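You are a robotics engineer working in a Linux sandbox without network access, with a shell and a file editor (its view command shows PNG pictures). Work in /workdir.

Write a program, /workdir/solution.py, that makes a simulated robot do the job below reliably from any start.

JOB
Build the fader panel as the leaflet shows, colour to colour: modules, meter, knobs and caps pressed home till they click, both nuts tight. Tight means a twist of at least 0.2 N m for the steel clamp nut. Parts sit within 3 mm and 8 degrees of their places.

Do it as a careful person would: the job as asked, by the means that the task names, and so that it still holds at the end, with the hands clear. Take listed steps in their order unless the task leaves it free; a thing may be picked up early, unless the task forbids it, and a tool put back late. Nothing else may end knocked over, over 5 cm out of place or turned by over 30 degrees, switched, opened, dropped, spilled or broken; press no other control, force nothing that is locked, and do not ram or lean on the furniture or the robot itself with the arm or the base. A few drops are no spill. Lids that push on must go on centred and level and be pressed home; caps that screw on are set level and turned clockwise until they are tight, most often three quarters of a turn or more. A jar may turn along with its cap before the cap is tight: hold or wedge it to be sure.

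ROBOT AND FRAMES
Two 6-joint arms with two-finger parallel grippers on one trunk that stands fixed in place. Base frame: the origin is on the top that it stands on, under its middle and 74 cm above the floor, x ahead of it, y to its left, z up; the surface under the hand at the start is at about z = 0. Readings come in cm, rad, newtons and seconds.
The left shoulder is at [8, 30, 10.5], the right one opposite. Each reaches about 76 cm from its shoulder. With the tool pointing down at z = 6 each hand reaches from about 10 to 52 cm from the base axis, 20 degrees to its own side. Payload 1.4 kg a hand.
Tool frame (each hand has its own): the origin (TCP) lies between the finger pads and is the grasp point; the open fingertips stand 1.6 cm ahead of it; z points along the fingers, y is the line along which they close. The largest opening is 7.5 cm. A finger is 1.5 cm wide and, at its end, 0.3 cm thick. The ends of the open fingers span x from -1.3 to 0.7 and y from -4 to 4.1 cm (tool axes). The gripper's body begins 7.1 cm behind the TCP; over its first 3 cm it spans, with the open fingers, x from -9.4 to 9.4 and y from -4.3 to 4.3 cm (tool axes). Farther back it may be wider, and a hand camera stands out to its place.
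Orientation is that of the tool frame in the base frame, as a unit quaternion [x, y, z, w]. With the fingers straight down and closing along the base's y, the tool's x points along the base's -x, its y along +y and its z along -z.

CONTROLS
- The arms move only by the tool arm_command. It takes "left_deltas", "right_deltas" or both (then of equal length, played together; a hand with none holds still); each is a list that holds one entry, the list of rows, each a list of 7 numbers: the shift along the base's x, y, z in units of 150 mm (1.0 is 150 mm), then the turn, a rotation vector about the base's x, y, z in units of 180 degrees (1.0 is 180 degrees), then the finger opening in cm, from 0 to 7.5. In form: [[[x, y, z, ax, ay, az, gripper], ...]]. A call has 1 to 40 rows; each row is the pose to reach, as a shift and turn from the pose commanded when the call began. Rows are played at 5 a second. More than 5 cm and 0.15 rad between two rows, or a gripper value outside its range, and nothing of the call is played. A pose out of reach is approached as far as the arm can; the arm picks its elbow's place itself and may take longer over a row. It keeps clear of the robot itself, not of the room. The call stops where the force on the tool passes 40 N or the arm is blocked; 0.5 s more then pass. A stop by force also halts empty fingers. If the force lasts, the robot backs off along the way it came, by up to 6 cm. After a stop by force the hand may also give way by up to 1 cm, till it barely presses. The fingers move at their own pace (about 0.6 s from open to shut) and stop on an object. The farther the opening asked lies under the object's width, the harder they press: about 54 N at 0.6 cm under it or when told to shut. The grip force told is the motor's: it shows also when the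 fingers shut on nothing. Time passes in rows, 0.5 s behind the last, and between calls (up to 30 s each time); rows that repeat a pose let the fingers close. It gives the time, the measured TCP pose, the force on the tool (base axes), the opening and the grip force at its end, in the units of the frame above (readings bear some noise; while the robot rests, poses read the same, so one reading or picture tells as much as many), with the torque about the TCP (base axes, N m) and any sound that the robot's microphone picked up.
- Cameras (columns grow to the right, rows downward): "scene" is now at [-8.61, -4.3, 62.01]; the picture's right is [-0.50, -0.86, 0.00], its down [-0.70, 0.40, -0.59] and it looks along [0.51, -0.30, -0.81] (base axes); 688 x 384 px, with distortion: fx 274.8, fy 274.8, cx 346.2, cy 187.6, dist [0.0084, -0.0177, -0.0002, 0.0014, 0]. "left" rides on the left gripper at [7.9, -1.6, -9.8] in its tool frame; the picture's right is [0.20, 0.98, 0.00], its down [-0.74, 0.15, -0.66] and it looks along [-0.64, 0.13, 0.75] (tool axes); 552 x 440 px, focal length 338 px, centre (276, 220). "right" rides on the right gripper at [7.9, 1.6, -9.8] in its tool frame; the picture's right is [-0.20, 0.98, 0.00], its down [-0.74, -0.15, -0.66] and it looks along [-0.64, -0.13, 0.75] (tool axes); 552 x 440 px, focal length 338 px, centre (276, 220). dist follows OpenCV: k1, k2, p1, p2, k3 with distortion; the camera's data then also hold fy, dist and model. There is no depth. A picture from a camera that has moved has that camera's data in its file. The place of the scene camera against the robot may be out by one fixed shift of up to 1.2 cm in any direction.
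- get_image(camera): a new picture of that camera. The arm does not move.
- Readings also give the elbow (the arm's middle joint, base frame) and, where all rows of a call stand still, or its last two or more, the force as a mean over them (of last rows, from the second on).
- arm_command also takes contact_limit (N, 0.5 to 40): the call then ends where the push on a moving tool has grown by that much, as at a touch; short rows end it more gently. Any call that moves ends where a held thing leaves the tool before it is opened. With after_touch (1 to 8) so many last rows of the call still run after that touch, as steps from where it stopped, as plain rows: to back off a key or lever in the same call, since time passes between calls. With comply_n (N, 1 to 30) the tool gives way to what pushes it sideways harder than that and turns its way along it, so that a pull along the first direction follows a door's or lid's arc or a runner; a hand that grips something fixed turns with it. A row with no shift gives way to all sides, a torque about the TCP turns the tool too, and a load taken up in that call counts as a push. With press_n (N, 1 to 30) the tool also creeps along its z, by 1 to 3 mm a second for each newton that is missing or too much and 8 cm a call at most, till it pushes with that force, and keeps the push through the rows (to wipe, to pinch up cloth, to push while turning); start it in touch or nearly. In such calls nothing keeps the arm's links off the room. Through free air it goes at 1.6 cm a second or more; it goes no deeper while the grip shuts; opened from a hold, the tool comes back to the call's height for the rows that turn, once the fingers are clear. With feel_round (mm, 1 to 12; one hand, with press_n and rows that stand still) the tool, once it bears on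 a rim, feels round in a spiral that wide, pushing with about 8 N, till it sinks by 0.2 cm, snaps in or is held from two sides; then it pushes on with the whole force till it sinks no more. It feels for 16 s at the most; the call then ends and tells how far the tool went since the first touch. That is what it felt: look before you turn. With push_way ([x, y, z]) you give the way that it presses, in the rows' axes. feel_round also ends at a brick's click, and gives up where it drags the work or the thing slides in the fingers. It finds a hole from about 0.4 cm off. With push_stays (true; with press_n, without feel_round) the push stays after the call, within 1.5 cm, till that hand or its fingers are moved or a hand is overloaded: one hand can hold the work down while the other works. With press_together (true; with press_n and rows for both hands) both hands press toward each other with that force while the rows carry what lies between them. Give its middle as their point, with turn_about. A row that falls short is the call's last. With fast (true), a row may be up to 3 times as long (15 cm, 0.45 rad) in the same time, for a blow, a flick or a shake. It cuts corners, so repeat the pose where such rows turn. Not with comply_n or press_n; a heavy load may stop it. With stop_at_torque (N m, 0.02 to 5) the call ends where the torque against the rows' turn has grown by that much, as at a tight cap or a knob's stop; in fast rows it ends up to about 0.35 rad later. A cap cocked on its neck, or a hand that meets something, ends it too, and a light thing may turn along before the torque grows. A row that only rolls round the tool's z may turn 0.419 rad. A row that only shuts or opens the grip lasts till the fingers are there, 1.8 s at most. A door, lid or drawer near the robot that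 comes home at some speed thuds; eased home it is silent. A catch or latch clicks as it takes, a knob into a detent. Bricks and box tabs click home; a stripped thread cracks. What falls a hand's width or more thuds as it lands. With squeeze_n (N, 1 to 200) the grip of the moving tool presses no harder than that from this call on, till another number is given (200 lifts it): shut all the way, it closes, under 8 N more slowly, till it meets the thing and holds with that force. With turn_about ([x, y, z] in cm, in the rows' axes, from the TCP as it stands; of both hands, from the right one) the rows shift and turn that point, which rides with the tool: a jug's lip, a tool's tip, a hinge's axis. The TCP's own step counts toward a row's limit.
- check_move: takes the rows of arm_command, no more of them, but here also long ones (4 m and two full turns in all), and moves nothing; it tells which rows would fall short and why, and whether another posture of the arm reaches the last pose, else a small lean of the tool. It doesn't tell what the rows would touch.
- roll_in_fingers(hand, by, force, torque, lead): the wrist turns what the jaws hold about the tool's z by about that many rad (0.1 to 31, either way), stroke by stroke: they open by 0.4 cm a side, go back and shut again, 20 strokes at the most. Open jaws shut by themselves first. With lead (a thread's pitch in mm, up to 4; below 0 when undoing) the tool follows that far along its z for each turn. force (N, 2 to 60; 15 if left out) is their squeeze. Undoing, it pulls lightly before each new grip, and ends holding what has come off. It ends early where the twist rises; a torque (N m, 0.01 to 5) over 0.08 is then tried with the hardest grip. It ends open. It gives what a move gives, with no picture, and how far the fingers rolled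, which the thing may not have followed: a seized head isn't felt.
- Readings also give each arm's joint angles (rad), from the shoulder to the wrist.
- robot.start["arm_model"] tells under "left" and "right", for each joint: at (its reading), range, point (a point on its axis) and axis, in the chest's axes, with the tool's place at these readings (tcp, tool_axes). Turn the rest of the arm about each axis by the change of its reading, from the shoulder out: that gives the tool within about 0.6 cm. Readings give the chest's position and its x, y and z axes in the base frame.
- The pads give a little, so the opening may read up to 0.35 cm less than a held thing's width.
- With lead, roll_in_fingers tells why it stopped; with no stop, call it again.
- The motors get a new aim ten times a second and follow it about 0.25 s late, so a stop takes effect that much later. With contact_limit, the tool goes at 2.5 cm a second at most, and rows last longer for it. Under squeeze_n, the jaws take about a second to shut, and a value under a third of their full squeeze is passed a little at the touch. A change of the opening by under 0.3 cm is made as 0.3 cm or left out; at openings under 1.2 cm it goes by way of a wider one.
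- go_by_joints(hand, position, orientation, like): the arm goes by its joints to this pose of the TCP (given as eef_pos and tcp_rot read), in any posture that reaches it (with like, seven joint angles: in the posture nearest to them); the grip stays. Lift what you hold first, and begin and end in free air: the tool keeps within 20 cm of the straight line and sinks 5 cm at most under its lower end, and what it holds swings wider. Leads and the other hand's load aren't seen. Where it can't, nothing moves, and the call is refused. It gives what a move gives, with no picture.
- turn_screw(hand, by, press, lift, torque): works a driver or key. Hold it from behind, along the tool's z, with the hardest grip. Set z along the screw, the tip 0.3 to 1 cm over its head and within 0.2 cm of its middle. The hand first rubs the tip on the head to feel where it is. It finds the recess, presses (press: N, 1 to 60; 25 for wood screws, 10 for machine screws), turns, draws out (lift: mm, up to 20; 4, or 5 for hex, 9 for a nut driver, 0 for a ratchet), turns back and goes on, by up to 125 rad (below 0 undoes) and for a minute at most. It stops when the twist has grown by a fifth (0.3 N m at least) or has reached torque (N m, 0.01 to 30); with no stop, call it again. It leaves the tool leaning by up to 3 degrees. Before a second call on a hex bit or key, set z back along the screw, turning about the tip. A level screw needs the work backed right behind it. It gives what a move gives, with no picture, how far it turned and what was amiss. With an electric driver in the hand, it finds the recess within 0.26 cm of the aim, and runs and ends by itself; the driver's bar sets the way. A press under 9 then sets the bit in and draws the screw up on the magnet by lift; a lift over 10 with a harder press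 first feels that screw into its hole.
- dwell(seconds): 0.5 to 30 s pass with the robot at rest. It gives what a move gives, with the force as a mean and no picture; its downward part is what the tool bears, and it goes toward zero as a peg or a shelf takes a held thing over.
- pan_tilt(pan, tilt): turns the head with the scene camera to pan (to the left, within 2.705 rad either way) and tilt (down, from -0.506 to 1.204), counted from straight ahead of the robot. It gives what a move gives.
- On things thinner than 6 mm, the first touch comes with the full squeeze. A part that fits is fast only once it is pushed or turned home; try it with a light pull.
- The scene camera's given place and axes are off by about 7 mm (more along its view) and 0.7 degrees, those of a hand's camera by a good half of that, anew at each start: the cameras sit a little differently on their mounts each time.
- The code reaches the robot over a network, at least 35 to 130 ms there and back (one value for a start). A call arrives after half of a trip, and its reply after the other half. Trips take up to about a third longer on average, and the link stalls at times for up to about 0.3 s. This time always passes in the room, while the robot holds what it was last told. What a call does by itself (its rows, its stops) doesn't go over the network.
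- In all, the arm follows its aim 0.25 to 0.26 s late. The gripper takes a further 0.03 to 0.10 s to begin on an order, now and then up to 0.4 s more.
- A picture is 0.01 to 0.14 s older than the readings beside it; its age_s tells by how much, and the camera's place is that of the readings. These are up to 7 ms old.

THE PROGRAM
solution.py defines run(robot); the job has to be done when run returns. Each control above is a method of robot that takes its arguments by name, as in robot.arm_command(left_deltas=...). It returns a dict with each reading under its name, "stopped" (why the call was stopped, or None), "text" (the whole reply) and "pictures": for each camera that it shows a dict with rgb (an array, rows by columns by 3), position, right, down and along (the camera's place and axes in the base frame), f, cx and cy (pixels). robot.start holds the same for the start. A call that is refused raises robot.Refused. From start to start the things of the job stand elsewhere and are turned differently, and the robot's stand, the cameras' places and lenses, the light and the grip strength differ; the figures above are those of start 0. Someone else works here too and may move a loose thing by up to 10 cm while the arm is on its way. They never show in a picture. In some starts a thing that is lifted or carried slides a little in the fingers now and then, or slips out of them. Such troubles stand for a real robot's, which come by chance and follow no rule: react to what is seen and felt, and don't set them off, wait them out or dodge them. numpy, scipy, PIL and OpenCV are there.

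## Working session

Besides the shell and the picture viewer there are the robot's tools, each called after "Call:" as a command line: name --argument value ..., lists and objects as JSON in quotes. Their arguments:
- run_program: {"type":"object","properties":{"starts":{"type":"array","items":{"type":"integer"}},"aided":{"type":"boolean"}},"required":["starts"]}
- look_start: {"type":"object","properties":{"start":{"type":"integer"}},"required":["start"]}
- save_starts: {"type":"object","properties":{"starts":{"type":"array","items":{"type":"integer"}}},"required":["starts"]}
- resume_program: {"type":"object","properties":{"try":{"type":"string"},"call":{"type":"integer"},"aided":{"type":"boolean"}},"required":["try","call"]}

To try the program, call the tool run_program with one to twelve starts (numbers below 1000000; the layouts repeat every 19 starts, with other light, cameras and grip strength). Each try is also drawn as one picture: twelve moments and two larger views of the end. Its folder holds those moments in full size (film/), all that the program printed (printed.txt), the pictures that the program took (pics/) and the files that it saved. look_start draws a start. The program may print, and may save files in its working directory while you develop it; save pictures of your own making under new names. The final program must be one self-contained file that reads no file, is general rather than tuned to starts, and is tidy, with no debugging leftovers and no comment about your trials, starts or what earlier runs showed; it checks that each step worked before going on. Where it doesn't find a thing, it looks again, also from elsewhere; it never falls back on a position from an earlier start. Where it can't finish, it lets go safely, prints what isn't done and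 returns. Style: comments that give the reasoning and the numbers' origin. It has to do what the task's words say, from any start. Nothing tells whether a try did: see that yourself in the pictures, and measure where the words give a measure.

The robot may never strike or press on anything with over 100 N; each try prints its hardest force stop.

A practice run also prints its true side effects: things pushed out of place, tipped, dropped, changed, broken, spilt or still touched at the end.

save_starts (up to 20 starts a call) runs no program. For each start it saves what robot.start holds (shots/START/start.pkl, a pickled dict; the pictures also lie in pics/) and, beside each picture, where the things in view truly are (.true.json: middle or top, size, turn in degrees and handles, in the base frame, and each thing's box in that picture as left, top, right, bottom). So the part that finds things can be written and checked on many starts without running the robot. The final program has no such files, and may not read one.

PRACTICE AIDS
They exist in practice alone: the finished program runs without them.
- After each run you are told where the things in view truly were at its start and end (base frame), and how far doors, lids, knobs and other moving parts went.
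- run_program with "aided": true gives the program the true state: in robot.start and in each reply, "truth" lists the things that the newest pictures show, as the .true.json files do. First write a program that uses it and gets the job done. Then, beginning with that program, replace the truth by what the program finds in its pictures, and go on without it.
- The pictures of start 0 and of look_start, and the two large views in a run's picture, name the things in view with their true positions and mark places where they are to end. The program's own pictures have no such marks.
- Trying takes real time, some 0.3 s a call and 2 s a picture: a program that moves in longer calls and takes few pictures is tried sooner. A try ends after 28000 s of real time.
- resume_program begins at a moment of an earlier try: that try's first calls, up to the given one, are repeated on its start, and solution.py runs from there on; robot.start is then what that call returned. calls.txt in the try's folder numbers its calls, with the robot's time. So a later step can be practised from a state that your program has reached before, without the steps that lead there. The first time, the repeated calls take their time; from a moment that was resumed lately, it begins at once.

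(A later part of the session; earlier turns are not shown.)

```bash
cd /workdir; cat src/c_models.py; cat src/HEAD.txt
```

```text
from b_vision import *

# ---------------------------------------------------------------------------
# The things of the job. Sizes are triangulated from hand camera pictures.
# Each frame has its origin in the middle of the thing's underside, z up.
# ---------------------------------------------------------------------------

COLOURS = ("red", "yellow", "blue", "green")  # the bays, from left (+y) to right
MAT = 1.0  # top of the parts board over the table
DECK = 4.37  # top of the console over the table
BAY_FLOOR = 1.95
MODULE_SEAT = 2.055  # a module hangs by its face plate, just clear of the floor
BAY_Y = {colour: (1.5 - i) * 4.2 for i, colour in enumerate(COLOURS)}
PLATE = 2.68  # top of a module's face plate
POST_X = {"knob": 5.3, "fader cap": -2.59, "keycap": -6.72}
STUD_X, STUD_Y, STUD_TOP = 8.3, 9.7, 7.12
METER_X, METER_Y = -2.0, -13.3


def console_shape():
    """Origin on the table under the middle of the four bays; the studs are towards +x."""
    s = Shape(0.5)
    s.box(-10.19, 10.19, -17.19, 11.19, MAT, DECK)
    s.solids = [box_solid((x0, -17.19, MAT), (x1, 11.19, DECK)) for x0, x1 in ((-10.19, -7.57), (7.57, 10.19))]
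    walls = [11.19]
    for colour, y in BAY_Y.items():
        s.pocket(-7.57, 7.57, y - 1.87, y + 1.87, DECK)
        s.patch(-1.02, 5.02, y - 0.42, y + 0.42, BAY_FLOOR, "yellow", weight=0.5)
        s.patch(-9.97, -8.85, y - 1.71, y + 1.71, DECK, colour)
        walls += [y + 1.87, y - 1.87]
    walls.append(-17.19)
    s.solids += [box_solid((-10.19, a, MAT), (10.19, b, DECK)) for a, b in zip(walls[1::2], walls[::2])]
    s.pocket(METER_X - 3.37, METER_X + 3.37, METER_Y - 2.37, METER_Y + 2.37, DECK)
    for side in (1, -1):
        s.shaft(STUD_X, side * STUD_Y, DECK, STUD_TOP - 0.2, 0.295, weight=0.5)
    return s


def leaflet_shape():
    """The side edges of the leaflet, which is 42 cm wide and leans back by 25 degrees behind the board."""
    s, R = Shape(0.7), rotation(25 * DEG * EY)
    for side in (1, -1):
        foot = np.array([22.5, side * 21, 0])
        s.line(foot + 1.5 * R[:, 2], foot + 27 * R[:, 2], -R[:, 0], side * EY)
    return s


def module_shape(colour):
    s = Shape(0.4)
    s.box(-8.58, 8.58, -2.035, 2.035, PLATE - 0.31, PLATE, colour="light", edges="tb")
    s.box(-7.45, 7.45, -1.78, 1.78, 0, PLATE - 0.31, edges="sb", weight=0.5)
    s.box(0.65, 2.56, -1.27, 1.27, PLATE, 4.11, colour=colour)
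    x = POST_X["fader cap"]
    s.patch(x - 2.57, x + 2.57, -0.16, 0.16, PLATE, "dark")
    s.step = 0.25
    s.box(x - 0.7, x + 0.7, -0.405, 0.405, PLATE, 2.73, colour="dark", edges="tb")
    s.box(x - 0.375, x + 0.375, -0.145, 0.145, 2.73, 3.57, edges="t", weight=0.3)
    x = POST_X["keycap"]
    s.box(x - 0.712, x + 0.712, -0.712, 0.712, PLATE, 2.73, colour="dark", edges="tb")
    s.box(x - 0.241, x + 0.241, -0.241, 0.241, 2.73, 3.425, colour=colour, edges="ts")
    x = POST_X["knob"]
    s.ring(x, 0, 2.87, 0.56, weight=0.5)
    s.shaft(x, 0, 2.87, 3.7, 0.295, weight=0.3)
    return s


def meter_shape(colour=None):
    s = Shape(0.4)
    s.box(-3.6, 3.6, -2.58, 2.58, 1.91, 3.49, round_by=0.19)
    s.box(-3.26, 3.26, -2.26, 2.26, 0, 1.91, edges="sb")
    s.patch(-0.9, 2.89, -2.207, 2.207, 3.49, "light")
    s.step = 0.2
    s.disc(-2.1, 0, 3.49, 0.36, "light")
    return s


def bar_shape(colour=None):
    s = Shape(0.5)
    s.box(-1.0, 1.0, -10.79, 10.79, 0, 0.88)
    s.step = 0.2
    for side in (1, -1):
        s.disc(0, side * STUD_Y, 0.88, 0.34, "dark")
    return s


def gripper_solids(opening):
    """What the hand camera sees of fingers and gripper, in the tool's frame."""
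    tip = [(0.78, -0.08, 1.45), (0.78, 0.3, 1.45), (-0.55, -0.08, 1.4), (-0.55, 0.3, 1.4)]
    knee = [(0.78, 0.76, -1.38), (0.78, 0.05, -1.38), (-2.9, 0.05, -1.38), (-1, 0.76, -1.38)]
    base = [(0.78, 2.45, -5), (0.78, 2.45, -7), (0.78, 0.25, -7), (-7, 0.25, -6), (-7, 0.25, -7), (-3, 2.45, -7)]
    solids = [box_solid((-5, -7, -9), (0.85, 7, -6.4))]
    for side in (1, -1):
        solids += [Solid((np.array(part) + (0, opening / 2, 0)) * (1, side, 1)) for part in (tip + knee, knee + base)]
    return solids


def finger_shape(hand, opening):
    """The edges of the fingers that the hand camera sees clearly; it sits off to one side."""
    s = Shape(0.25)
    near = 1 if hand == "right" else -1
    for side in (1, -1):
        out = side * EY

        def edge(a, b, face1, face2):
            a, b = ((np.array(p) + (0, opening / 2, 0)) * (1, side, 1) for p in (a, b))
            s.line(a, b, unit(face1), unit(face2))

        edge((0.73, 0.277, 1.4), (0.73, 0.735, -1.38), EX, out + 0.2 * EZ - 0.4 * EX)
        edge((0.73, 0.735, -1.38), (0.73, 2.3, -5.09), EX, out + 0.5 * EZ - 0.4 * EX)
        if side != near or opening > 4:
            edge((-0.54, -0.056, 1.4), (-5.2, 0.23, -4), -out, EZ - EX)
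            edge((0.73, -0.056, 1.4), (-0.54, -0.056, 1.4), -out, EZ)
        elif opening < 2.2:
            edge((0.73, -0.056, 1.4), (0.73, 0.28, -5.2), EX, -out)
    return s


def knob_shape(colour):
    s = Shape(0.2)
    s.shaft(0, 0, 0.88, 1.55, 0.793, colour)
    s.shaft(0, 0, 0.02, 0.88, 0.79)
    s.ring(0, 0, 1.55, 0.793, outline=colour)
    s.ring(0, 0, 0.02, 0.79, up=-EZ)
    s.disc(0, 0, 0, 0.31, None, up=-EZ, weight=0.2)
    point, along, out = s.round_points(0, 0, 0.88, 0.793)
    s.add(point, along, out, out, EZ, crease=colour, weight=3)
    return s


def fader_shape(colour):
    s = Shape(0.2)
    s.box(-1.191, 1.191, -0.684, 0.684, 0.01, 1.28, colour=colour)
    s.patch(-0.1, 0.1, -0.656, 0.656, 1.32, "light")
    return s


def key_shape(colour):
    s = Shape(0.2)
    s.box(-0.931, 0.931, -0.931, 0.931, 0.02, 1.065, colour=colour)
    s.patch(-0.559, 0.559, -0.559, 0.559, 1.115, "light")
    return s


def nut_shape(colour=None):
    """A knurled head on a collar. Its faces mirror the room, but the chamfer is lighter than both."""
    s = Shape(0.22)
    s.shaft(0, 0, 0.36, 1.146, 1.27, weight=0.5)
    s.shaft(0, 0, 0, 0.36, 0.75, weight=0.3)
    s.solids.append(Solid(s.solids[0].corners * (0.95, 0.95, 1) + 0.154 * EZ))
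    for face, rim, up in ((1.3, 1.146, EZ), (0.36, 0.45, -EZ)):
        s.ring(0, 0, face, 1.22, up, weight=2, crease="dark", side=up)
        point, along, out = s.round_points(0, 0, rim, 1.255)
        s.add(point, along, out, out, -up, crease="dark", weight=2, side=up)
        # Seen from the other side, this end lies in the nut's shadow.
        s.ring(0, 0, face, 1.255, up, weight=0.5, side=-up)
    s.ring(0, 0, 0, 0.75, -EZ, weight=0.5, side=EZ)
    s.ring(0, 0, 0, 0.72, -EZ, weight=1.5, side=-EZ)
    s.disc(0, 0, 1.3, 0.318, None)
    s.disc(0, 0, 0, 0.318, None, up=-EZ)
    return s


def nut_outline():
    """What shows of a nut however it lies and whatever it mirrors: the knurls' stripes, its rims and its hole."""
    s = Shape(0.3)
    for z in (0.65, 1.0):
        point, along, out = s.round_points(0, 0, z, 1.26)
        s.add(point, EZ, out, out, along, weight=1.5)
    s.ring(0, 0, 1.27, 1.25, weight=1.5)
    s.ring(0, 0, 0.38, 1.25, -EZ, weight=1.5)
    s.ring(0, 0, 0, 0.74, -EZ, weight=0.8, side=-EZ)
    s.disc(0, 0, 1.3, 0.318, None)
    s.disc(0, 0, 0, 0.318, None, up=-EZ)
    return s


class Kind:
    """A sort of part.

    mark    its point that is easy to spot in a picture
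    turns   in how many ways, round its z, it is the same; round ones get 24
    rests   its other ways of lying on a level, as turns from upright
    grips   (middle, closing direction, width) for the fingers
    bite    how far past that middle the fingertips may go
    seat    its height over the table when it is home
    brim    the height at which it meets its recess or post
    foot    half the length and width of what has to fit there
    play    how far off that may be set down
    """

    def __init__(self, name, shape_of, mark, turns, rests, grips, bite, seat, brim, foot, play):
        self.name, self.mark, self.turns = name, np.array(mark, float), turns
        self.shapes = {colour: shape_of(colour) for colour in COLOURS + (None,)}
        self.corners = np.concatenate([s.corners for s in self.shapes[None].solids])
        self.middle = (self.corners.min(axis=0) + self.corners.max(axis=0)) / 2
        self.small = bool(np.ptp(self.corners, axis=0).max() < 3)
        self.limit = 0.55 if self.small else 0.4  # of the doubt with which it is still taken for found
        self.rests = [np.eye(3)] + [rotation(v) for v in rests]
        self.grips = [(np.array(p, float), axis, width) for p, axis, width in grips]
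        self.bite, self.seat, self.brim, self.play = bite, seat, brim, play
        self.feet = np.array([(x, y, 0) for x in (foot[0], -foot[0]) for y in (foot[1], -foot[1])], float)
        # Points all over it, for tests of clearance.
        points = np.r_[self.corners, self.shapes[None].point]
        self.points = points[np.unique(np.rint(points / 0.9), axis=0, return_index=True)[1]]
        self.spins = np.array([turn(2 * np.pi * k / turns * EZ) for k in range(turns)])

    def plain(self, T):
        """Of the like poses of a round part, the one with y level."""
        if self.turns < 24:
            return T
        z = T[:3, 2]
        y = unit(np.cross(EZ, z) if abs(z[2]) < 0.99 else np.cross(z, EX))
        R = np.c_[np.cross(y, z), y, z]
        return pose(apply(T, self.middle) - R @ self.middle, R)


def round_grips(z, width):
    return [((0, 0, z), rotation(k * np.pi / 12 * EZ) @ EY, width) for k in range(12)]


SIDE_X, SIDE_Y, OVER = np.pi / 2 * EX, np.pi / 2 * EY, np.pi * EY
PANEL = MODULE_SEAT + PLATE
MODULE = Kind("module", module_shape, (1.6, 0, 3.7), 1, [1.47 * EX, -1.47 * EX],
              [((1.6, 0, 3.45), EY, 2.55), ((1.6, 0, 3.45), EX, 1.92)],
              0.5, MODULE_SEAT, DECK, (7.45, 1.78), 0.1)
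METER = Kind("meter", meter_shape, (1.0, 0, 3.49), 1, [], [((0, 0, 2.7), EY, 5.16)],
             0.5, 2.52, DECK, (3.26, 2.26), 0.1)
BAR = Kind("clamp bar", bar_shape, (0, STUD_Y, 0.88), 2, [],
           [((0, y, 0.44), EX, 2.0) for y in (0, 1.5, -1.5)], 0.25, PANEL, STUD_TOP, (0, STUD_Y), 0.07)
NUT = Kind("nut", nut_shape, (0, 0, 1.3), 24, [SIDE_Y, OVER],
           round_grips(0.8, 2.52) + [((0, 0, 0.65), EZ, 1.3)], 0.9, PANEL + 0.88, STUD_TOP, (0, 0), 0.07)
KNOB = Kind("knob", knob_shape, (0, 0, 1.22), 24, [SIDE_Y, OVER],
            round_grips(0.83, 1.6) + [((0, 0, 0.83), EZ, 1.66)], 0.9, 4.98, 5.82, (0, 0), 0.06)
FADER = Kind("fader cap", fader_shape, (0, 0, 0.65), 2, [SIDE_X, SIDE_Y, OVER],
             [((0, 0, 0.65), axis, width) for axis, width in ((EY, 1.4), (EX, 2.4), (EZ, 1.3))],
             0.9, 4.92, 5.65, (0.6, 0.3), 0.08)
KEY = Kind("keycap", key_shape, (0, 0, 0.55), 4, [SIDE_Y, OVER],
           [((0, 0, 0.55), axis, width) for axis, width in ((EY, 1.9), (EX, 1.9), (EZ, 1.1))],
           0.9, 4.94, 5.5, (0.4, 0.4), 0.055)
CAPS = (KNOB, FADER, KEY)
NUT_OVER = pose(1.66 * EZ, rotation(OVER))  # turns a nut over and leaves its head where it is
CONSOLE = console_shape()

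# (kind, colour, x, y in the console's frame), step by step as the leaflet shows them.
STEPS = [[(MODULE, colour, 0, y) for colour, y in BAY_Y.items()],
         [(METER, None, METER_X, METER_Y)],
         [(BAR, None, STUD_X, 0)],
         [(NUT, None, STUD_X, y) for y in (STUD_Y, -STUD_Y)],
         *([(kind, colour, POST_X[kind.name], y) for colour, y in BAY_Y.items()] for kind in CAPS)]
"""Builds the fader panel: four modules, the meter, the clamp bar with its two nuts, knobs and caps.

The arms' readings are off by up to a centimetre and the parts fit to half a millimetre, so
the work goes by the hand cameras. Edge models of the console and the parts are fitted to
their pictures. Sightings of the console calibrate each arm; over the console, one picture
shows both the held part and its place, which takes the arm's errors out of the aim.

Each part is looked at from close by, taken, aimed, dipped to see whether it enters, pressed
until it clicks, and looked at once more after the fingers have left. A part that lies on its
side or beyond the right arm's reach is first laid down better.
"""
```

```bash
cd /workdir; sed -n 276,362p src/f_find.py; cat src/j_job.py
```

```text
    def solids(self, but=None):
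        return self.frame.solids + [s for t in self.things if t is not but for s in t.solids]

    def seat(self, thing, T):
        """Notes that a thing is home, or with None that it isn't after all."""
        self.things = [t for t in self.things if t is not thing] + [thing] * (T is not None)
        thing.pose, thing.seated, thing.views = T, T is not None, []
        self.rebuild()

    def rebuild(self):
        # A nut's height is what has to be measured, so it only counts as hiding things.
        shapes = [(t.kind, t.shape.moved(inverse(self.console) @ t.pose)) for t in self.things if t.seated]
        self.built = Shape.joined([CONSOLE] + [shape for kind, shape in shapes if kind is not NUT])
        self.built.solids += [solid for kind, shape in shapes if kind is NUT for solid in shape.solids]

    def ground(self, points):
        """The height of table or board under points."""
        return MAT * self.over(BOARD, points)

    def over(self, bounds, points):
        return inside(bounds, apply(inverse(self.console), points))

    def levels(self, picture, pixel, height):
        """The surfaces on which a thing may lie if this pixel shows a point that far above it."""
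        found = [z for z in (0.0, MAT) if z in self.ground(picture.on_level(pixel, z + height) + 0.8 * self.AROUND)]
        for z in (DECK, PANEL):
            x, y, _ = apply(inverse(self.console), picture.on_level(pixel, z + height))
            if abs(x) < 10.5 and abs(y + 3) < 14.5:
                found.append(z)
        return found

    def balance(self, picture):
        """Takes the picture's colour cast from the bare table and board."""
        points = apply(self.console, self.GRID)
        points[:, 2] = self.ground(points)
        points = points[picture.shows(points + 0.3 * EZ, self.room[2:] + self.solids())]
        if len(points) > 12:
            hues = chroma(picture.sample(picture.pixel(points)[None])[0])
            self.casts[picture.name] = np.median(hues - np.outer(points[:, 2] / MAT, BOARD_HUE), axis=0)
        picture.cast = self.casts.get(picture.name, np.zeros(2))

    def screens(self, picture, but=None):
        """The known solids, in the camera's frame."""
        back = inverse(picture.camera)
        return [solid.moved(back) for solid in self.room[1:2] + self.solids(but)]

    def judge(self, picture, thing, screens, shift=0.3, twist=8 * DEG):
        """Fits a thing to a picture, which sets its pose and doubt; False if too little of it is in view."""
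        back, sight = inverse(picture.camera), thing.middle - picture.camera[:3, 3]
        distance, tilt = np.linalg.norm(sight), (0.5 if thing.flat else 12) * DEG
        height = max(0.12 if thing.flat else 0.2, 0.006 * distance)
        covariance = spread(back @ pose(thing.middle), (shift, shift, height), (tilt, tilt, twist))
        fit = Fit(picture, thing.shape, back @ thing.rested(), covariance, screens)
        if fit.count < max(15, 0.35 * len(Edges(picture, thing.shape, fit.T, anywhere=True))):
            return False
        thing.pose, thing.fit = thing.kind.plain(picture.camera @ fit.T), fit
        # Of two that fit alike, the more usual way of lying is to win.
        over = thing.kind is not NUT and thing.pose[2, 2] < -0.5
        rarity = 0.2 * thing.kind.small if not thing.flat else 0 if thing.upright else 0.18 if over else 0.06
        thing.doubt = 1 - fit.support + 0.01 * fit.strain ** 2 + rarity
        if thing.kind in CAPS:
            thing.doubt += misfit(picture, thing, thing.pose) - 0.4 * (1 - fit.support)
        if distance > 22:
            # From afar, the level that it lies on tells more about its distance than its size does.
            sunk = thing.pose[2, 3] - thing.rested()[2, 3]
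            thing.pose = shifted(thing.pose, -sight * sunk / min(sight[2], -0.3 * distance))
        if thing.kind.small and thing.level <= MAT:
            thing.doubt += min(0.3, 0.5 * self.absurdity(thing))
        if thing.kind is BAR:
            shadow = apply(thing.pose, BAR.points) * (1, 1, 0) + 1.3 * EZ
            borne = all(block.clearance(shadow).min() < 0.3 for block in self.blocks)
            thing.doubt += 0.15 * (borne != (thing.level == BLOCKS))
        return True

    def absurdity(self, thing):
        """By how much (cm), beyond the usual error, a small part is in the board or lacks its support."""
        board = self.room[1]
        if thing.level == MAT:
            beyond = board.clearance(thing.middle * (1, 1, 0))
            return max(0.0, beyond - 0.2) + 0.3 * (not thing.flat)
        gap_ = board.clearance(apply(thing.pose, thing.shape.point)).min()
        return max(0.0, -gap_ - 0.2) + max(0.0, gap_ - 0.4) * (not thing.flat)

    def identify(self, picture, pixel, kinds, colour, screens):
        """Things, the likeliest first, whose mark the pixel may show: upright, lying or leaning."""
        found = []
from i_hands import *

# ---------------------------------------------------------------------------
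# Putting the parts in.
# ---------------------------------------------------------------------------


class Fitter(Hands):
    # Where a part is aimed at each try, in units of its play: later tries search round the best guess.
    SEARCH = [np.zeros(3)] * 4 + [(1 + k / 8) * rotation(2.4 * k * EZ)[0] for k in range(12)]
    PRESSES = (13, 20, 27, 33)  # N: push fits take up to about 25, and a call stops at 40

    def aim(self, arm, T):
        """Brings the load just above T, by the pictures. Returns its height over it."""
        load, kind = arm.load, arm.load.thing.kind
        reach = np.abs(kind.feet).max(axis=0) + 1e-6
        # A small part may lean a little, which leaves the last corrections to the wrist with its shorter lever.
        twist = np.minimum(np.array([0.1 / reach[1], 0.1 / reach[0], 0.7 * kind.play / reach.max()]),
                           (2.0 if kind.small else 1.3) * DEG)
        for attempt in range(8):
            self.watch(arm)
            if not load.firm:
                raise Trouble(f"the {load.thing} has shifted in the fingers")
            point = load.hold[:3, 3]
            height = (arm.tool @ load.hold)[2, 3] - T[2, 3]
            landing = arm.model.tool(arm.lowered(arm.here, point, height)) @ load.hold
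            miss = max(np.linalg.norm((apply(landing, kind.feet) - apply(T, kind.feet))[:, :2], axis=1).max() / kind.play,
                       np.abs(gap(T, landing)[3:5] / twist[:2]).max() / 1.8)
            say('  aim', round(miss, 1), round(height, 2), gap(T, landing)[:2], gap(T, landing)[3:] / DEG)  # DEV
            # The joints stick and slip by about a millimetre, so the wish for precision is eased by and by.
            if 0.1 < height < 1.0 and miss < 1 + 0.15 * attempt or attempt == 7:
                return height
            q = arm.reaches(T @ inverse(load.hold), 0.015)
            if q is None:
                raise Trouble(f"the {load.thing} sits too badly in the fingers")
            goal = arm.model.tool(arm.lowered(q, point, -np.clip(height, 0.45, 0.65)))
            if np.linalg.norm(gap(arm.tool, goal)[:3]) > 1.0:
                self.glide(arm, goal)
            arm.settle(goal, (0.8 * kind.play, 0.8 * kind.play, 0.3), twist, point, tries=4)

    def gauge(self, arm):
        """The picture and pose of a load that bears on something, and the height of its highest foot."""
        drift = arm.model.drift
        picture = self.watch(arm, pressing=True)
        T, arm.model.drift = arm.tool @ arm.load.hold, drift
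        return picture, T, apply(T, arm.load.thing.kind.feet)[:, 2].max()

    def push(self, arm, T, force):
        """Pushes the load, which is about at T, straight down."""
        q = arm.model.readings(T @ inverse(arm.load.hold))
        arm.command([arm.pushing(arm.here if q is None else q, arm.load.hold[:3, 3], force)], free=False)

    def enter(self, arm, brim, height):
        """Lowers the load on its recess or post. False if it stays on top."""
        load, kind = arm.load, arm.load.thing.kind
        # Commanded 7 mm past the brim, the arm presses with about 5 N if the part doesn't go in.
        arm.follow([arm.lowered(arm.here, load.hold[:3, 3], share * (height + 0.7)) for share in (0.5, 1)], free=False)
        picture, T, top = self.gauge(arm)
        say(' ## dip', kind.name, gap(brim, T)[:3], round(top - kind.brim, 2), gap(brim, T)[3:] / DEG, arm.force, round(load.farther, 2))  # DEV
        if kind.small and top > kind.brim - 0.25 and np.linalg.norm(gap(brim, T)[:2]) < 2 * kind.play:
            self.push(arm, brim, 12)
            picture, T, top = self.gauge(arm)
            say(' ## firm', kind.name, gap(brim, T)[:3], round(top - kind.brim, 2), gap(brim, T)[3:] / DEG, arm.force)  # DEV
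        if top < kind.brim - 0.25:
            return True
        if kind.small and picture.anchored:
            load.touches(picture, T, kind.brim)
        return False

    def slide_home(self, arm, target, clicks):
        """Takes a load that has entered all the way down. False if it sticks or doesn't click."""
        load, kind = arm.load, arm.load.thing.kind
        end = shifted(target, THREAD * EZ) if kind is NUT else target
        if kind not in CAPS:
            arm.follow(arm.line(shifted(end, -0.15 * EZ) @ inverse(load.hold), 0.6) or [arm.here], free=False)
            self.push(arm, end, 4)
            _, T, top = self.gauge(arm)
            say(' ## slid', kind.name, gap(end, T)[:3], round(top - end[2, 3], 2), gap(end, T)[3:] / DEG, arm.force)  # DEV
            # The catch of a push fit begins 2 mm above its seat.
            if top > end[2, 3] + {BAR: 0.3, NUT: 0.45}.get(kind, 0.6):
                return False
            if kind is NUT and top < end[2, 3] - 0.33:
                # Only when it is upside down does it slide past the start of the thread.
                self.rise(arm, self.HOVER)
                load.turn_over()
                raise Trouble("the nut is upside down")
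        if kind not in (BAR, NUT):
            for force in self.PRESSES:
                if arm.clicks == clicks and not arm.reply["stopped"]:
                    self.push(arm, target, force)
                    say('  press', force, arm.force)  # DEV
            if not arm.aim_known:
                arm.relax()
            self.push(arm, target, 1)
            picture, T, top = self.gauge(arm)
            say(' ## home', kind.name, arm.hand, gap(target, T)[:3], round(top - kind.seat, 2), gap(target, T)[3:] / DEG, 'cam', picture.camera[:3, :3].T @ gap(target, T)[:3], round(load.farther, 2))  # DEV
            if arm.clicks == clicks or top > kind.seat + 0.35:
                return False
            if kind.small and picture.anchored:
                load.touches(picture, T, kind.seat)
                self.farther.setdefault((arm.hand, kind), []).append(load.farther)
        return True

    def put_in(self, arm, target):
        load = arm.load
        thing, kind = load.thing, load.thing.kind
        brim = shifted(target, (kind.brim - kind.seat) * EZ)
        self.travel(arm, raised(arm, arm.model.readings(brim @ inverse(load.hold)), 1.6))
        obstacles, stuck = self.planner.obstacles(), 0
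        for offset in self.SEARCH:
            height = self.aim(arm, shifted(brim, kind.play * offset))
            if stuck == 3 or not obstacles.admit(shifted(target, 0.3 * EZ) @ inverse(load.hold), arm.opening + 0.4, 0):
                break
            above, clicks = arm.lowered(arm.here, load.hold[:3, 3], height - 0.55), arm.clicks
            if self.enter(arm, brim, height):
                if self.slide_home(arm, target, clicks):
                    self.let_go(arm, load.width + RELEASE)
                    return self.confirm(arm, thing, shifted(target, THREAD * EZ) if kind is NUT else target)
                stuck += 1
                arm.follow(arm.line(arm.model.tool(above), 0.6) or [above], free=False)
            else:
                arm.follow([above], free=False)
        raise Trouble(f"the {thing} doesn't go in")

    def confirm(self, arm, thing, target):
        """Checks that a part has stayed in its place after the fingers have left."""
        bench = self.bench
        for again in (False, True):
            if again:
                arm = self.view(apply(target, thing.kind.mark), [picture])
            picture = self.look(arm)
            T = inverse(picture.camera) @ target
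            fit = best_fit(picture, thing.shape, T, spread(T, (0.05, 0.05, 0.2), 1.0 * DEG), bench.screens(picture), tries=2)
            miss = gap(target, picture.camera @ fit.T)
            say(' confirm', thing, round(fit.support, 2), fit.count, miss[:3], miss[3:] / DEG)  # DEV
            if fit.support > 0.4 and np.abs(miss[:3]).max() < 0.35:
                bench.seat(thing, target)
                return thing
        bench.leads.append((apply(target, thing.kind.middle), thing.colour or thing.kind))
        raise Trouble(f"the {thing} hasn't stayed in its place")


# ---------------------------------------------------------------------------
# The nuts.
# ---------------------------------------------------------------------------

THREAD = 0.6  # a nut slides down its stud until it is this far above the bar
PITCH = 0.1  # and then sinks by this much with each turn


class Screwing:
    """A nut on its stud, and the stroke with which an arm turns it: tool poses, clockwise round its axis."""

    STEPS = 48  # to a full turn
    PAD = np.array([0.05, 0, 1.0])  # the point between the pads that is on the nut's axis
    WIDE = 4.6  # the opening that clears the nut on the quick way back
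    # N m as read. The joints' friction adds up to 0.1 to the 0.2 that is asked for; the grip slips at 0.8.
    SNUG, TIGHT = 0.28, 0.48

    def __init__(self, job, nut, arm):
        self.job, self.nut, self.heights, self.turns = job, nut, [THREAD], 0.0
        self.seat = pose((*nut.pose[:2, 3], NUT.seat), nut.pose[:3, :3])
        obstacles, best = job.planner.obstacles(nut), -np.inf
        for other, pitch in itertools.product(job.arms, PITCHES[2:-2]):
            R = turned(tool_pose(np.zeros(3), 0, pitch)[:3, :3], self.STEPS)[::-1]
            # The fingertips pass 4 mm over the bar.
            poses = pose(self.seat[:3, 3] + 0.88 * EZ - R @ self.PAD, R)
            readings = other.model.rough_readings(poses)
            good = other.chain.leeway(readings) > 0.07
            good[good] = [obstacles.room(other, q, self.WIDE) > 0.1 for q in readings[good]]
            runs = np.cumprod([np.roll(good, -k) for k in range(self.STEPS)], axis=0).sum(axis=0)
            merit = runs.max() - abs(pitch) / (4 * DEG) + 4 * (other is arm)
            if runs.max() > 4 and merit > best:
                best, self.arm, self.poses = merit, other, np.roll(poses, -np.argmax(runs), axis=0)[:runs.max()]
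        if best == -np.inf:
            raise Trouble("there is no room to turn the nut")
        say(' ring', self.arm.hand, len(self.poses), round(np.degrees(np.arccos(-self.poses[0][2, 2]))))  # DEV

    @property
    def height(self):
        """Over the bar. One picture tells it to a millimetre, so the last five are carried on by the turns."""
        return float(np.median(self.heights[-5:]))

    def path(self, steps, depth=0.0):
        """The readings at these steps of the stroke, which may be fractions."""
        # The last picture's correction holds for one roll of the hand only.
        self.arm.model.drift = np.eye(4)
        poses = [pose(self.seat[:3, 3]) @ turn(-2 * np.pi * step / self.STEPS * EZ)
                 @ shifted(self.poses[0], -self.seat[:3, 3] - depth * EZ) for step in steps]
        return [self.arm.chain.within(self.arm.model.readings(T), 0.04) for T in poses]

    def take_hold(self, force):
        """Brings the open fingers to the stroke's beginning, measures the nut's height and grips it."""
        arm, job = self.arm, self.job
        if np.linalg.norm(apply(arm.tool, self.PAD) - self.seat[:3, 3] - EZ) > 1.5:
            q = self.path([0])[0]
            job.travel(arm, raised(arm, q, job.HOVER), self.WIDE)
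            arm.follow([raised(arm, q, height) for height in (2.4, 1.8, 1.2, 0.6)] + [q])
            job.verify(arm)
        else:
            arm.set_grip(self.WIDE)
            step = np.argmax(np.einsum("nij,ij->n", self.poses[:, :3, :3], arm.tool[:3, :3]))
            arm.follow(self.path(np.linspace(step, 0, step // 3 + 2)[1:]), free=False, fast=True)
            job.verify(arm)
            arm.rest()
        picture = job.look(arm)
        T = inverse(picture.camera) @ self.nut.pose
        fit = best_fit(picture, self.nut.shape, T, spread(T, (0.04, 0.04, 0.25), 1 * DEG), tries=2)
        if fit.support > 0.5 and picture.anchored:
            self.heights.append((picture.camera @ fit.T)[2, 3] - NUT.seat)
        say('  nut', round(fit.support, 2), round(self.heights[-1], 2), round(self.height, 2), apply(arm.model.mount @ fit.T, (0, 0, 0.75)))  # DEV
        job.bench.seat(self.nut, shifted(self.seat, max(self.height, 0) * EZ))
        arm.settle(self.poses[0], (0.3, 0.3, 0.2), 4 * DEG, self.PAD, tries=2)
        arm.set_grip(0, squeeze_n=force)
        if abs(arm.opening - 2.45) > 0.35:
            raise Trouble("the fingers aren't on the nut")

    def turn(self, first, last, depth=0.0, **options):
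        """Turns the gripped nut from one step to another. Returns the clockwise twist that it then bears."""
        arm = self.arm
        rows = int(np.ceil(abs(last - first) / (3 if options.get("fast") else 1)))
        arm.follow(self.path(np.linspace(first, last, rows + 1)[1:], depth), free=False, **options)
        say('  turn', round(last, 1), arm.reply[arm.hand + '_wrist_torque'], arm.force, arm.opening)  # DEV
        self.job.verify(arm)
        turns = (last - first) / self.STEPS
        self.heights, self.turns = [height - PITCH * turns for height in self.heights], self.turns + turns
        return arm.reply[arm.hand + "_wrist_torque"][2]

    def run_down(self):
        """Spins the nut to two turns above the bar with a light grip, which slips before it can strain the thread."""
        for _ in range(9 * self.STEPS // len(self.poses)):
            # Once the thread has taken, the count of turns is a second guard against going too far.
            if self.height < 0.25 or self.height < 0.42 and self.turns > 4.4:
                return
            self.take_hold(12)
            # While the thread has yet to take, the nut is turned slowly and pushed down with about 3 N.
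            starting = self.height > THREAD - 0.06
            self.turns = min(self.turns, 1.0) if starting else self.turns
            self.turn(0, len(self.poses) - 1, 0.15 * (self.height > THREAD - 0.1), fast=not starting)
        raise Trouble("the nut doesn't go down")

    def tighten(self, limit):
        """Turns the nut with the hardest grip, in steps that get shorter as the twist grows, until it bears limit."""
        for _ in range(6 * self.STEPS // len(self.poses)):
            self.take_hold(200)
            at, step = 0.0, 0.5
            while at + step <= len(self.poses) - 1:
                twist, at = self.turn(at, at + step), at + step
                if twist >= limit:
                    if self.height > 0.32:
                        raise Trouble("the nut jams above the bar")
                    self.heights = [0.0] * 5
                    return
                step = 0.5 if twist > 0.3 else 1 if twist > 0.14 else min(2 * step, 4)
        raise Trouble("the nut doesn't get tight")

    def screw(self, limit=None):
        """Runs the nut down and, given a twist, tightens it; then the hand leaves."""
        for left in (3, 2, 1, 0):
            try:
                self.run_down()
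                if limit:
                    self.tighten(limit)
                return
            except Trouble as trouble:
                say('TROUBLE', trouble)  # DEV
                if not left:
                    raise
            finally:
                self.job.let_go(self.arm, self.WIDE)


# ---------------------------------------------------------------------------
# The job.
# ---------------------------------------------------------------------------


class Job(Fitter):
    def __init__(self, robot):
        super().__init__(robot)
        self.done, self.nuts, self.tight = set(), [], False

    def install(self, kind, colour, home):
        """Fetches a part and puts it in; one that lies badly is first laid down better. False if that fails."""
        troubles = 0
        for _ in range(12):
            try:
                arm = self.take(kind, colour, home)
                target = self.planner.way_home(arm, home) if arm.load.origin.direct and arm.load.firm else None
                if target is None:
                    self.lay_down(arm, home)
                    continue
                thing = self.put_in(arm, target)
            except Trouble as trouble:
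                say('TROUBLE', trouble)  # DEV
                self.free_hands(home)
                troubles += 1
                if troubles == 5:
                    break
                continue
            if kind is NUT:
                self.nuts.append(Screwing(self, thing, arm))
                self.robot.snapshot(self, 'screw')  # DEV
                self.nuts[-1].screw(Screwing.SNUG if len(self.nuts) == 2 else None)
            return True
        return False

    def work(self):
        if self.bench is None:  # DEV
            self.survey()
        for step in STEPS:
            # A part that fails gets another turn after the others of its step.
            for part in step * 2:
                kind, colour, x, y = part
                if part not in self.done:
                    self.robot.snapshot(self, f'{colour} {kind.name}')  # DEV
                    if self.install(kind, colour, self.bench.console @ flat_pose(x, y, kind.seat)):
                        self.done.add(part)
            if not self.done.issuperset(step):
                raise Trouble("the leaflet's next step can't be begun")
            if len(self.nuts) == 2 and not self.tight:
                # Only now that both are down: one nut alone would lever the bar up over the modules' edge.
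                for nut in self.nuts:
                    nut.screw(Screwing.TIGHT)
                self.tight = True

    def withdraw(self):
        """Leaves both hands empty and clear of the work."""
        if self.bench:
            self.free_hands(self.bench.console)
            for arm in self.arms * 2:
                if not arm.parked:
                    with contextlib.suppress(Trouble):
                        self.park(arm)

    def undone(self):
        names = [f"{colour or ''} {kind.name}".strip() for step in STEPS for kind, colour, *place in step
                 if (kind, colour, *place) not in self.done]
        return names + ["tightening the nuts"] * (not self.tight)


def run(robot):
    job = Job(robot)
    try:
        job.work()
    except (Trouble, robot.Refused) as trouble:
        print("Stopped:", trouble)
    finally:
        job.withdraw()
    print("Not done: " + ", ".join(job.undone()) if job.undone() else "The panel is built.")
```

```bash
cd /workdir; cat src/g_grasp.py src/i_hands.py
```

```text
from f_find import *

# ---------------------------------------------------------------------------
# Which arm takes a part, how, and where it goes next.
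# Costs are in rough units of risk: 1 is a noticeably worse grip or posture.
# ---------------------------------------------------------------------------

PITCHES = np.arange(-36, 37, 6) * DEG  # beyond this the gripper's body comes down on the table
CANTS = np.array([0, 12, -12, 24, -24]) * DEG  # beyond this the upper finger misses even a knob
SKEWS = np.array([0, 14, -14, 28, -28]) * DEG
RELEASE = 0.9  # how much wider than a part the fingers open to let go of it
LOOK = 4.0  # from this far behind the grip, the fingers no longer hide the part


class Move:
    """An arm takes a thing from the tool pose pick, with the fingers that far open.

    It comes from the readings hover along down. held is the thing's pose once the pads have squared it.
    """

    def __init__(self, arm, pick, held, hover, down, width, opening, cost):
        self.arm, self.pick, self.held, self.hover, self.down = arm, pick, held, hover, down
        self.width, self.opening, self.cost, self.direct = width, opening, cost, True


def strain(arm, poses, rise):
    """The cost of coming near the joints' ends at these poses or that far above them; infinite beyond reach."""
    low, high = (arm.model.rough_readings(T) for T in (poses, shifted(poses, rise * EZ)))
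    leeway = np.minimum(arm.chain.leeway(low), arm.chain.leeway(high))
    return np.where(leeway > 0.045, 6 * np.maximum(0.2 - leeway, 0) + 12 * arm.chain.overbend(high), np.inf)


def cheapest(costs, most):
    """The indices of the lowest finite costs, in their order."""
    order = np.argsort(costs, axis=None)[:most]
    return zip(*np.unravel_index(order[np.isfinite(costs.flat[order])], costs.shape))


def fallen(thing, T, level):
    """A part as it comes to lie when it is let go at T: on the face that is lowest."""
    kind, up = thing.kind, T[2, :3]
    R = T[:3, :3] @ rotation(unit(np.cross(np.eye(3)[np.argmax(np.abs(up))] * np.sign(up), up))
                             * np.arccos(min(1.0, np.abs(up).max())))
    T = pose(apply(T, kind.middle) - R @ kind.middle, R)
    return Thing(kind, thing.colour, shifted(T, (level - apply(T, kind.corners)[:, 2].min()) * EZ))


class Picks:
    """The tool poses from which the fingers can take a thing as it lies.

    The hand may pitch about the line along which it closes. With a cant it also leans along
    that line, away from the robot's own body, and tips a small part as it closes. As a last
    resort it takes a part by an end, or comes skewed about the vertical and turns it with the pads.
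    """

    def __init__(self, thing, obstacles, failed=(), cants=(0,), last_resort=False):
        self.thing, self.obstacles = thing, obstacles
        self.failed = [move for move in failed if np.linalg.norm(move.pick[:3, 3] - thing.middle) < 3]
        self.fitting = {}
        self.own = None if thing.kind.small else Obstacles(thing.solids)
        kind, T = thing.kind, thing.pose
        corners = apply(T, kind.corners)
        asides = (0, 0.35, -0.35) + (0.7, -0.7) * last_resort
        skews = SKEWS if last_resort and (kind.turns < 24 or abs(T[2, 2]) < 0.9) else (0,)
        pitch, aside, short = (v.ravel() for v in np.meshgrid(PITCHES, asides, (0, 0.3, 0.7)))
        poses, grabs, costs, self.ways = [np.zeros((0, 4, 4))], [np.zeros((0, 4, 4))], [[]], []
        for (point, axis, width), side, cant, skew in itertools.product(kind.grips, (1, -1), cants, skews):
            middle, y = apply(T, point), side * T[:3, :3] @ axis
            if abs(y[2]) > (0.1 if kind.turns == 24 and axis[2] == 0 else 0.3 if cant else 0.6):
                continue
            # Across its length, a part would jam between the pads by its corners instead of turning.
            if skew and np.ptp(corners @ unit(np.cross(y, EZ))) < width - 0.15:
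                continue
            # The fingertips' lower corner stays 0.25 cm above the thing's underside.
            depth = ((corners - middle) @ unit(y * y[2] - EZ)).max() - 0.25
            depth = min(kind.bite, depth - (width / 2 + 0.7) * abs(np.sin(cant))) - short
            tipping = pose(middle, rotation(skew * EZ) @ rotation(cant * unit(np.cross(y, EZ)))) @ pose(-middle)
            y = tipping[:3, :3] @ y
            down = unit(y * y[2] - EZ)
            z = np.outer(np.cos(pitch), down) + np.outer(np.sin(pitch), np.cross(y, down))
            R = np.stack([np.cross(y, z), np.broadcast_to(y, z.shape), z], axis=-1)
            bite = (depth - np.maximum(*((x - aside) * -np.sin(pitch) for x in (0.73, -0.54)))) / np.cos(pitch)
            held_at = np.c_[aside, 0 * aside, TIP - bite]
            enough = bite > -0.3
            poses.append(pose(middle - (R @ held_at[..., None])[..., 0], R)[enough])
            grabs.append(inverse(tipping @ T) @ poses[-1])  # the tool in the thing's frame
            costs.append((2 * np.abs(aside) + 2 * short + 3 * np.maximum(0.3 - bite, 0) + 3 * abs(y[2])
                          + 2 * abs(cant) + 3 * abs(skew)
                          + 0.3 * (axis is not kind.grips[0][1] and kind.turns < 4) + 0.3 * abs(point[1]))[enough])
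            self.ways += [(down, width, (width + 1.4 * abs(np.sin(skew))) / np.cos(skew))] * enough.sum()
        self.poses, self.grabs, self.costs = (np.concatenate(part) for part in (poses, grabs, costs))

    def turn_to(self, T):
        """0 for the poses that are turned like T, up to 2 for those that are turned right round."""
        return np.abs(3 - np.einsum("nij,ij->n", self.poses[:, :3, :3], T[:3, :3])) / 2

    def cost_for(self, arm):
        cost = self.costs + strain(arm, self.poses, 2.0)
        some = np.isfinite(cost)
        if some.any():
            room = guard_room(arm.chain, arm.model.rough_readings(self.poses[some]), 3.0)
            # The command leads the tool by some millimetres, and the guard is known to a few more.
            cost[some] += np.where(room > 0, 0.4 * np.maximum(2.5 - room, 0) + 5 * np.maximum(1.2 - room, 0), np.inf)
        # A plan should stay the same when it is made anew on the way, but not when it has failed.
        return cost + 0.25 * np.sqrt(self.turn_to(arm.tool)) + sum(
            1.2 * np.exp(-self.turn_to(move.pick) / 0.08) for move in self.failed if move.arm is arm)

    def fit(self, i):
        """(opening, added cost) with which the fingers get round the thing, or None."""
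        if i not in self.fitting:
            T, self.fitting[i] = self.poses[i], None
            for spare, margin, cost in ((1.6, 0.4, 0), (1.1, 0.2, 0.4), (0.7, 0.05, 1.2)):
                opening = min(OPEN, self.ways[i][2] + spare)
                if self.obstacles.admit(T, opening, margin) and (not self.own or self.own.admit(T, opening, 0)):
                    self.fitting[i] = opening, cost
                    break
        return self.fitting[i]

    def move(self, arm, i, cost):
        """The move for one of the poses, if the arm gets there."""
        T, (down, width, _), fit = self.poses[i], self.ways[i], self.fit(i)
        q = fit and arm.reaches(T, 0.03)
        if q is None or self.obstacles.room(arm, q, fit[0]) <= 0:
            return None
        options = []
        # Near the robot's own body there is more room along the fingers than straight above.
        for way in (down, T[:3, 2]):
            hover = arm.reaches(shifted(T, -LOOK * way), 0.03)
            if hover is None or arm.chain.overbend(hover) > 0:
                hover = raised(arm, q, LOOK, -way)
            options.append((min(self.obstacles.room(arm, hover, fit[0]), 1.5), hover, way))
        room, hover, down = max(options, key=lambda option: option[0])
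        if room < 0.3 or hover is q:
            return None
        return Move(arm, T, T @ inverse(self.grabs[i]), hover, down, width, fit[0], cost + fit[1] + 1.5 - room)


class Planner:
    def __init__(self, bench, arms):
        self.bench, self.arms, self.failed = bench, arms, []

    def obstacles(self, but=None):
        return Obstacles(self.bench.room + self.bench.blocks + self.bench.solids(but))

    @staticmethod
    def home_costs(arm, kind, grabs, home):
        """For each grab (the tool in the part's frame) and each of the part's like turns: tool pose and cost."""
        places = home @ kind.spins @ grabs[:, None]
        lean = np.arccos(np.clip(-grabs[:, 2, 2], -1, 1))
        cost = np.where(lean < 27 * DEG, (lean / (14 * DEG)) ** 2, np.inf)
        cost = np.repeat(cost[:, None], kind.turns, axis=1)
        some = np.isfinite(cost[:, 0])
        cost[some] += strain(arm, places[some], kind.brim - kind.seat + 0.6)
        return places, cost

    def way_home(self, arm, home):
        """The pose at home in which the held thing is best put in, or None."""
        thing = arm.load.thing
        places, costs = self.home_costs(arm, thing.kind, inverse(arm.load.hold)[None], home)
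        obstacles = self.obstacles()
        for _, k in cheapest(costs, 24):
            if obstacles.admit(shifted(places[0, k], 0.15 * EZ), arm.opening + RELEASE, 0.1):
                return home @ thing.kind.spins[k]
        return None

    def direct(self, picks, home):
        """The best move that takes a thing straight home, or None."""
        kind, best = picks.thing.kind, None
        for arm in self.arms:
            first = picks.cost_for(arm)
            some = np.flatnonzero(np.isfinite(first))
            places, costs = self.home_costs(arm, kind, picks.grabs[some], home)
            costs += first[some, None]
            for i, in cheapest(costs.min(axis=1), 200):
                if best and costs[i].min() >= best.cost:
                    break
                width = picks.ways[some[i]][1]
                cost = picks.fit(some[i]) and next((costs[i, k] for k, in cheapest(costs[i], 8)
                                                    if picks.obstacles.admit(places[i, k], width + RELEASE, 0.15)), None)
                move = cost is not None and picks.move(arm, some[i], cost)
                if move and (not best or move.cost < best.cost):
                    best = move
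        return best

    @staticmethod
    def set_down_costs(kind, grabs):
        """For each grab and each pitch of the tool: the cost of letting go of the part like that."""
        ups = np.array([tool_pose(np.zeros(3), 0, pitch)[2, :3] for pitch in PITCHES])
        tilt = np.arccos(np.clip(grabs[:, 2, :3] @ ups.T, -1, 1))
        # Up to 33 degrees a part falls upright; with more it is only a step on the way.
        askew = np.abs(tilt - np.pi / 2 * np.rint(tilt / (np.pi / 2)))
        return (np.where(askew < 33 * DEG, (askew / (18 * DEG)) ** 2, np.inf) + (PITCHES / (30 * DEG)) ** 2
                + 8 * np.rint(tilt / (np.pi / 2)))

    def spots(self, thing, home, obstacles):
        """Free places on board and table, and the cost of each: they should be handy for the arm nearest home."""
        # What slips on the way there should land well away from the table's edges.
        points = apply(self.bench.console, self.bench.GRID[inside((-22, 23, -42, 48), self.bench.GRID)])
        points[:, 2] = self.bench.ground(points)
        level = np.ptp(self.bench.ground(points[:, None] + 2.5 * self.bench.AROUND), axis=1) == 0
        room = np.min([solid.clearance(points + 0.4 * EZ) for solid in obstacles.solids[2:]], axis=0)
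        radius = min((np.linalg.norm((points - arm.chain.foot)[:, :2], axis=1) for arm in self.arms),
                     key=lambda r: r[np.argmin(np.linalg.norm(points - home[:3, 3], axis=1))])
        cost = (0.1 * np.maximum(np.abs(radius - 31) - 5, 0) + 0.4 * np.maximum(6 - room, 0)
                + 0.01 * np.linalg.norm(points - thing.middle, axis=1))
        free = level & (room > 3.5)
        return points[free], cost[free]

    def set_down(self, arm, thing, grab, width, home):
        """(cost, tool pose) for laying a held thing down where it can be taken better; None if there is no place."""
        kind, obstacles = thing.kind, self.obstacles(thing)
        spots, spot_costs = self.spots(thing, home, obstacles)
        pitch_costs = self.set_down_costs(kind, grab[None])[0]
        tools, costs, (hand, pad) = [], [], hand_points(round(width + RELEASE, 1))
        for j, in cheapest(pitch_costs, 3):
            R = turned(tool_pose(np.zeros(3), 0, PITCHES[j])[:3, :3], 18)
            middle = R @ apply(inverse(grab), kind.middle)
            # If the fingertips stick out below the part, it has to drop the rest of the way.
            underside = (apply(inverse(grab), kind.corners) @ R[0, 2]).min()
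            drop = np.clip(underside - (hand @ R[0, 2] - pad).min() + 0.1, 0, 0.8)
            middle[:, 2] = underside - drop
            tools.append(pose(spots[:, None] - middle, R))
            costs.append(pitch_costs[j] + 5 * drop + spot_costs[:, None] + strain(arm, tools[-1], 2.0)
                         + np.where(guard_room(arm.chain, arm.model.rough_readings(tools[-1]).reshape(-1, 6), 4.0) > 3,
                                    0, np.inf).reshape(len(spots), -1))
        if not costs:
            return None
        # A little chance keeps the candidates from being all alike.
        tools, costs = np.array(tools), np.array(costs)
        others, found, trials = Obstacles(obstacles.solids[2:]), [], 0
        for index in cheapest(costs + np.random.default_rng(0).random(costs.shape), 1500):
            T = tools[index] @ inverse(grab)
            points = apply(T, kind.points)
            if (np.ptp(self.bench.ground(points)) > 0 or others.clearance(points) < 1.2
                    or not obstacles.admit(shifted(tools[index], 0.1 * EZ), width + RELEASE, 0.5)):
                continue
            lying = fallen(thing, T, spots[index[1], 2])
            onward = self.direct(Picks(lying, obstacles), home) if lying.upright else None
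            found.append((costs[index] + (onward.cost if onward else 8 + spot_costs[index[1]]), tools[index]))
            trials += 4 if onward or not lying.upright else 1
            if trials >= 24:
                break
        return min(found, key=lambda f: f[0], default=None)

    def plan(self, thing, home):
        """The best move with a thing, or None."""
        body = [np.zeros(3)] + [arm.chain.foot for arm in self.arms]
        cramped = thing.kind.small and np.linalg.norm((body - thing.middle)[:, :2], axis=1).min() < 13
        picks = functools.partial(Picks, thing, self.obstacles(thing), self.failed)
        best = self.choose(picks(CANTS if cramped else (0,)), home)
        if thing.kind.small and (best is None or best.cost > 15):
            best = self.choose(picks(CANTS, last_resort=True), home) or best
        return best

    def choose(self, picks, home):
        """The best of the picks: straight home, or else to a place from where the thing gets there."""
        thing = picks.thing
        best = self.direct(picks, home)
        for arm in self.arms:
            later = self.set_down_costs(thing.kind, picks.grabs).min(axis=1, initial=np.inf)
            first, tried = picks.cost_for(arm) + 3.5, []  # a second handling has its own risk
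            for i, in cheapest(first + later, 2500):
                if len(tried) == 3 or best and first[i] + later[i] >= best.cost:
                    break
                if any(np.abs(picks.poses[i, :3, :3] - R).max() < 0.08 for R in tried):
                    continue
                move = picks.move(arm, i, first[i])
                if move:
                    tried.append(move.pick[:3, :3])
                    rest = self.set_down(arm, thing, picks.grabs[i], move.width, home)
                    move.cost, move.direct = move.cost + (rest[0] if rest else np.inf), False
                    if rest and (not best or move.cost < best.cost):
                        best = move
        return best
from h_look import *

# ---------------------------------------------------------------------------
# Taking parts and laying them down.
# ---------------------------------------------------------------------------


class Hands(Scout):
    HOVER = 3.0  # the hand leaves straight upward by this much

    def __init__(self, robot):
        super().__init__(robot)
        self.farther = {}  # for each hand and kind, the corrections of the parts that went home

    def approach(self, kind, colour, home):
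        """Brings a hand over a part, until the look from there confirms the plan."""
        arm, picture, second_looks = None, None, 0
        for attempt in range(9):
            thing = self.find(kind, colour, home)
            move = self.planner.plan(thing, home)
            say(' plan', thing, thing.middle, round(np.degrees(np.arccos(np.clip(thing.pose[2, 2], -1, 1)))), round(thing.doubt, 2), thing.sure, move and (move.arm.hand, move.direct, round(move.cost, 1), round(np.degrees(np.arccos(-move.pick[2, 2]))), move.opening))  # DEV
            fresh = picture in thing.views[:1]
            if move is None and second_looks > 2:
                break
            if move is None or fresh and not thing.sure and second_looks < 2:
                arm, picture, second_looks = None, self.inspect(thing.middle, thing.views), second_looks + 1
                continue
            shift, twist = np.linalg.norm(gap(move.arm.tool, move.arm.model.tool(move.hover)).reshape(2, 3), axis=1)
            there = arm is move.arm and shift < 1.5 and twist < 0.35
            if there and fresh:
                return thing, move
            if there:
                self.planner.failed.append(move)
                arm = None
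                continue
            # If each look changes the plan, the same arm's last one has to do.
            settled = fresh and arm is move.arm and attempt >= 5
            arm = move.arm
            try:
                self.travel(arm, move.hover, move.opening)
            except Trouble:
                self.planner.failed += [move, move]
                raise
            if settled:
                return thing, move
            picture = self.study(arm)
        self.shunned.append(thing.middle)
        raise Trouble(f"no sure way to take the {thing}")

    def take(self, kind, colour, home):
        thing, move = self.approach(kind, colour, home)
        arm = move.arm
        arm.grip = move.opening
        self.glide(arm, shifted(move.pick, -2.0 * move.down), move.pick)
        arm.settle(move.pick, (0.15, 0.15, 0.1), 1.5 * DEG, tries=3)
        say(' at pick', gap(move.pick, arm.tool)[:3], arm.force)  # DEV
        self.bench.forget(thing)
        if np.linalg.norm(gap(move.pick, arm.tool)[:3]) < 0.5:
            hold = inverse(arm.tool) @ move.held
            arm.set_grip(0, squeeze_n=200)
            say(' gripped', arm.opening, move.width)  # DEV
            # The pads give by about a millimetre.
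            if abs(arm.opening - move.width + 0.08) < 0.3:
                arm.load = Load(thing, hold, move, np.median(self.farther.get((arm.hand, kind), [0.0])))
                self.rise(arm, self.HOVER, -move.down)
                self.watch(arm)
                return arm
        self.let_go(arm, move.opening, -move.down)
        self.planner.failed.append(move)
        self.bench.leads.append((thing.middle, colour or kind))
        raise Trouble(f"the fingers didn't get the {thing} as planned")

    def watch(self, arm, pressing=False):
        """A look that has to show the load in the fingers."""
        self.verify(arm)
        picture = self.look(arm, pressing)
        if not picture.shows_load:
            raise Trouble(f"the {arm.load.thing} isn't seen in the fingers")
        return picture

    def let_go(self, arm, opening, way=EZ):
        arm.load = None
        arm.relax()
        arm.set_grip(opening)
        self.rise(arm, self.HOVER, way)

    def lay_down(self, arm, home):
        """Lays the load on a free place, turned as far upright as the hand can."""
        load = arm.load
        for _ in range(4):
            found = self.planner.set_down(arm, load.thing, inverse(load.hold), load.width, home)
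            if found is None:
                break
            T = found[1] @ load.hold
            self.travel(arm, raised(arm, arm.model.readings(found[1]), self.HOVER))
            self.study(arm)
            moved = np.linalg.norm(gap(T, found[1] @ load.hold).reshape(2, 3), axis=1) > (0.4, 0.1)
            points = apply(T, load.thing.kind.points)
            if not moved.any() and Obstacles(self.bench.solids()).clearance(points) > 0.8:
                say(' lay down at', apply(T, load.thing.kind.middle), round(np.degrees(np.arccos(np.clip(T[2, 2], -1, 1)))), round(found[0], 1))  # DEV
                return self.release_at(arm, T @ inverse(load.hold), self.bench.ground(points).max())
        self.put_back(arm)

    def put_back(self, arm):
        """Returns the load to where it was taken from."""
        load, move = arm.load, arm.load.origin
        self.travel(arm, move.hover)
        sunk = load.thing.level - apply(move.pick, load.points)[:, 2].min()
        say(' put back', sunk)  # DEV
        self.release_at(arm, shifted(move.pick, max(sunk, 0) * EZ), load.thing.level, -move.down)

    def release_at(self, arm, goal, level, way=EZ):
        load = arm.load
        T = goal @ load.hold
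        # Commanded 2 mm too deep, the soft arm sets it down with about 2 N.
        self.glide(arm, shifted(goal, 1.5 * way), shifted(goal, -0.2 * EZ), free=False)
        self.let_go(arm, load.width + RELEASE + 0.6, way)
        self.bench.things.append(fallen(load.thing, T, level))
        self.study(arm)

    def free_hands(self, home):
        """After trouble: gets whatever is held safely out of the fingers."""
        for arm in self.arms:
            for way in (lambda: self.lay_down(arm, home), lambda: self.put_back(arm), lambda: self.put_back(arm)):
                if arm.load:
                    try:
                        way()
                    except Trouble as trouble:
                        say('TROUBLE in freeing', trouble)  # DEV
                        continue
```

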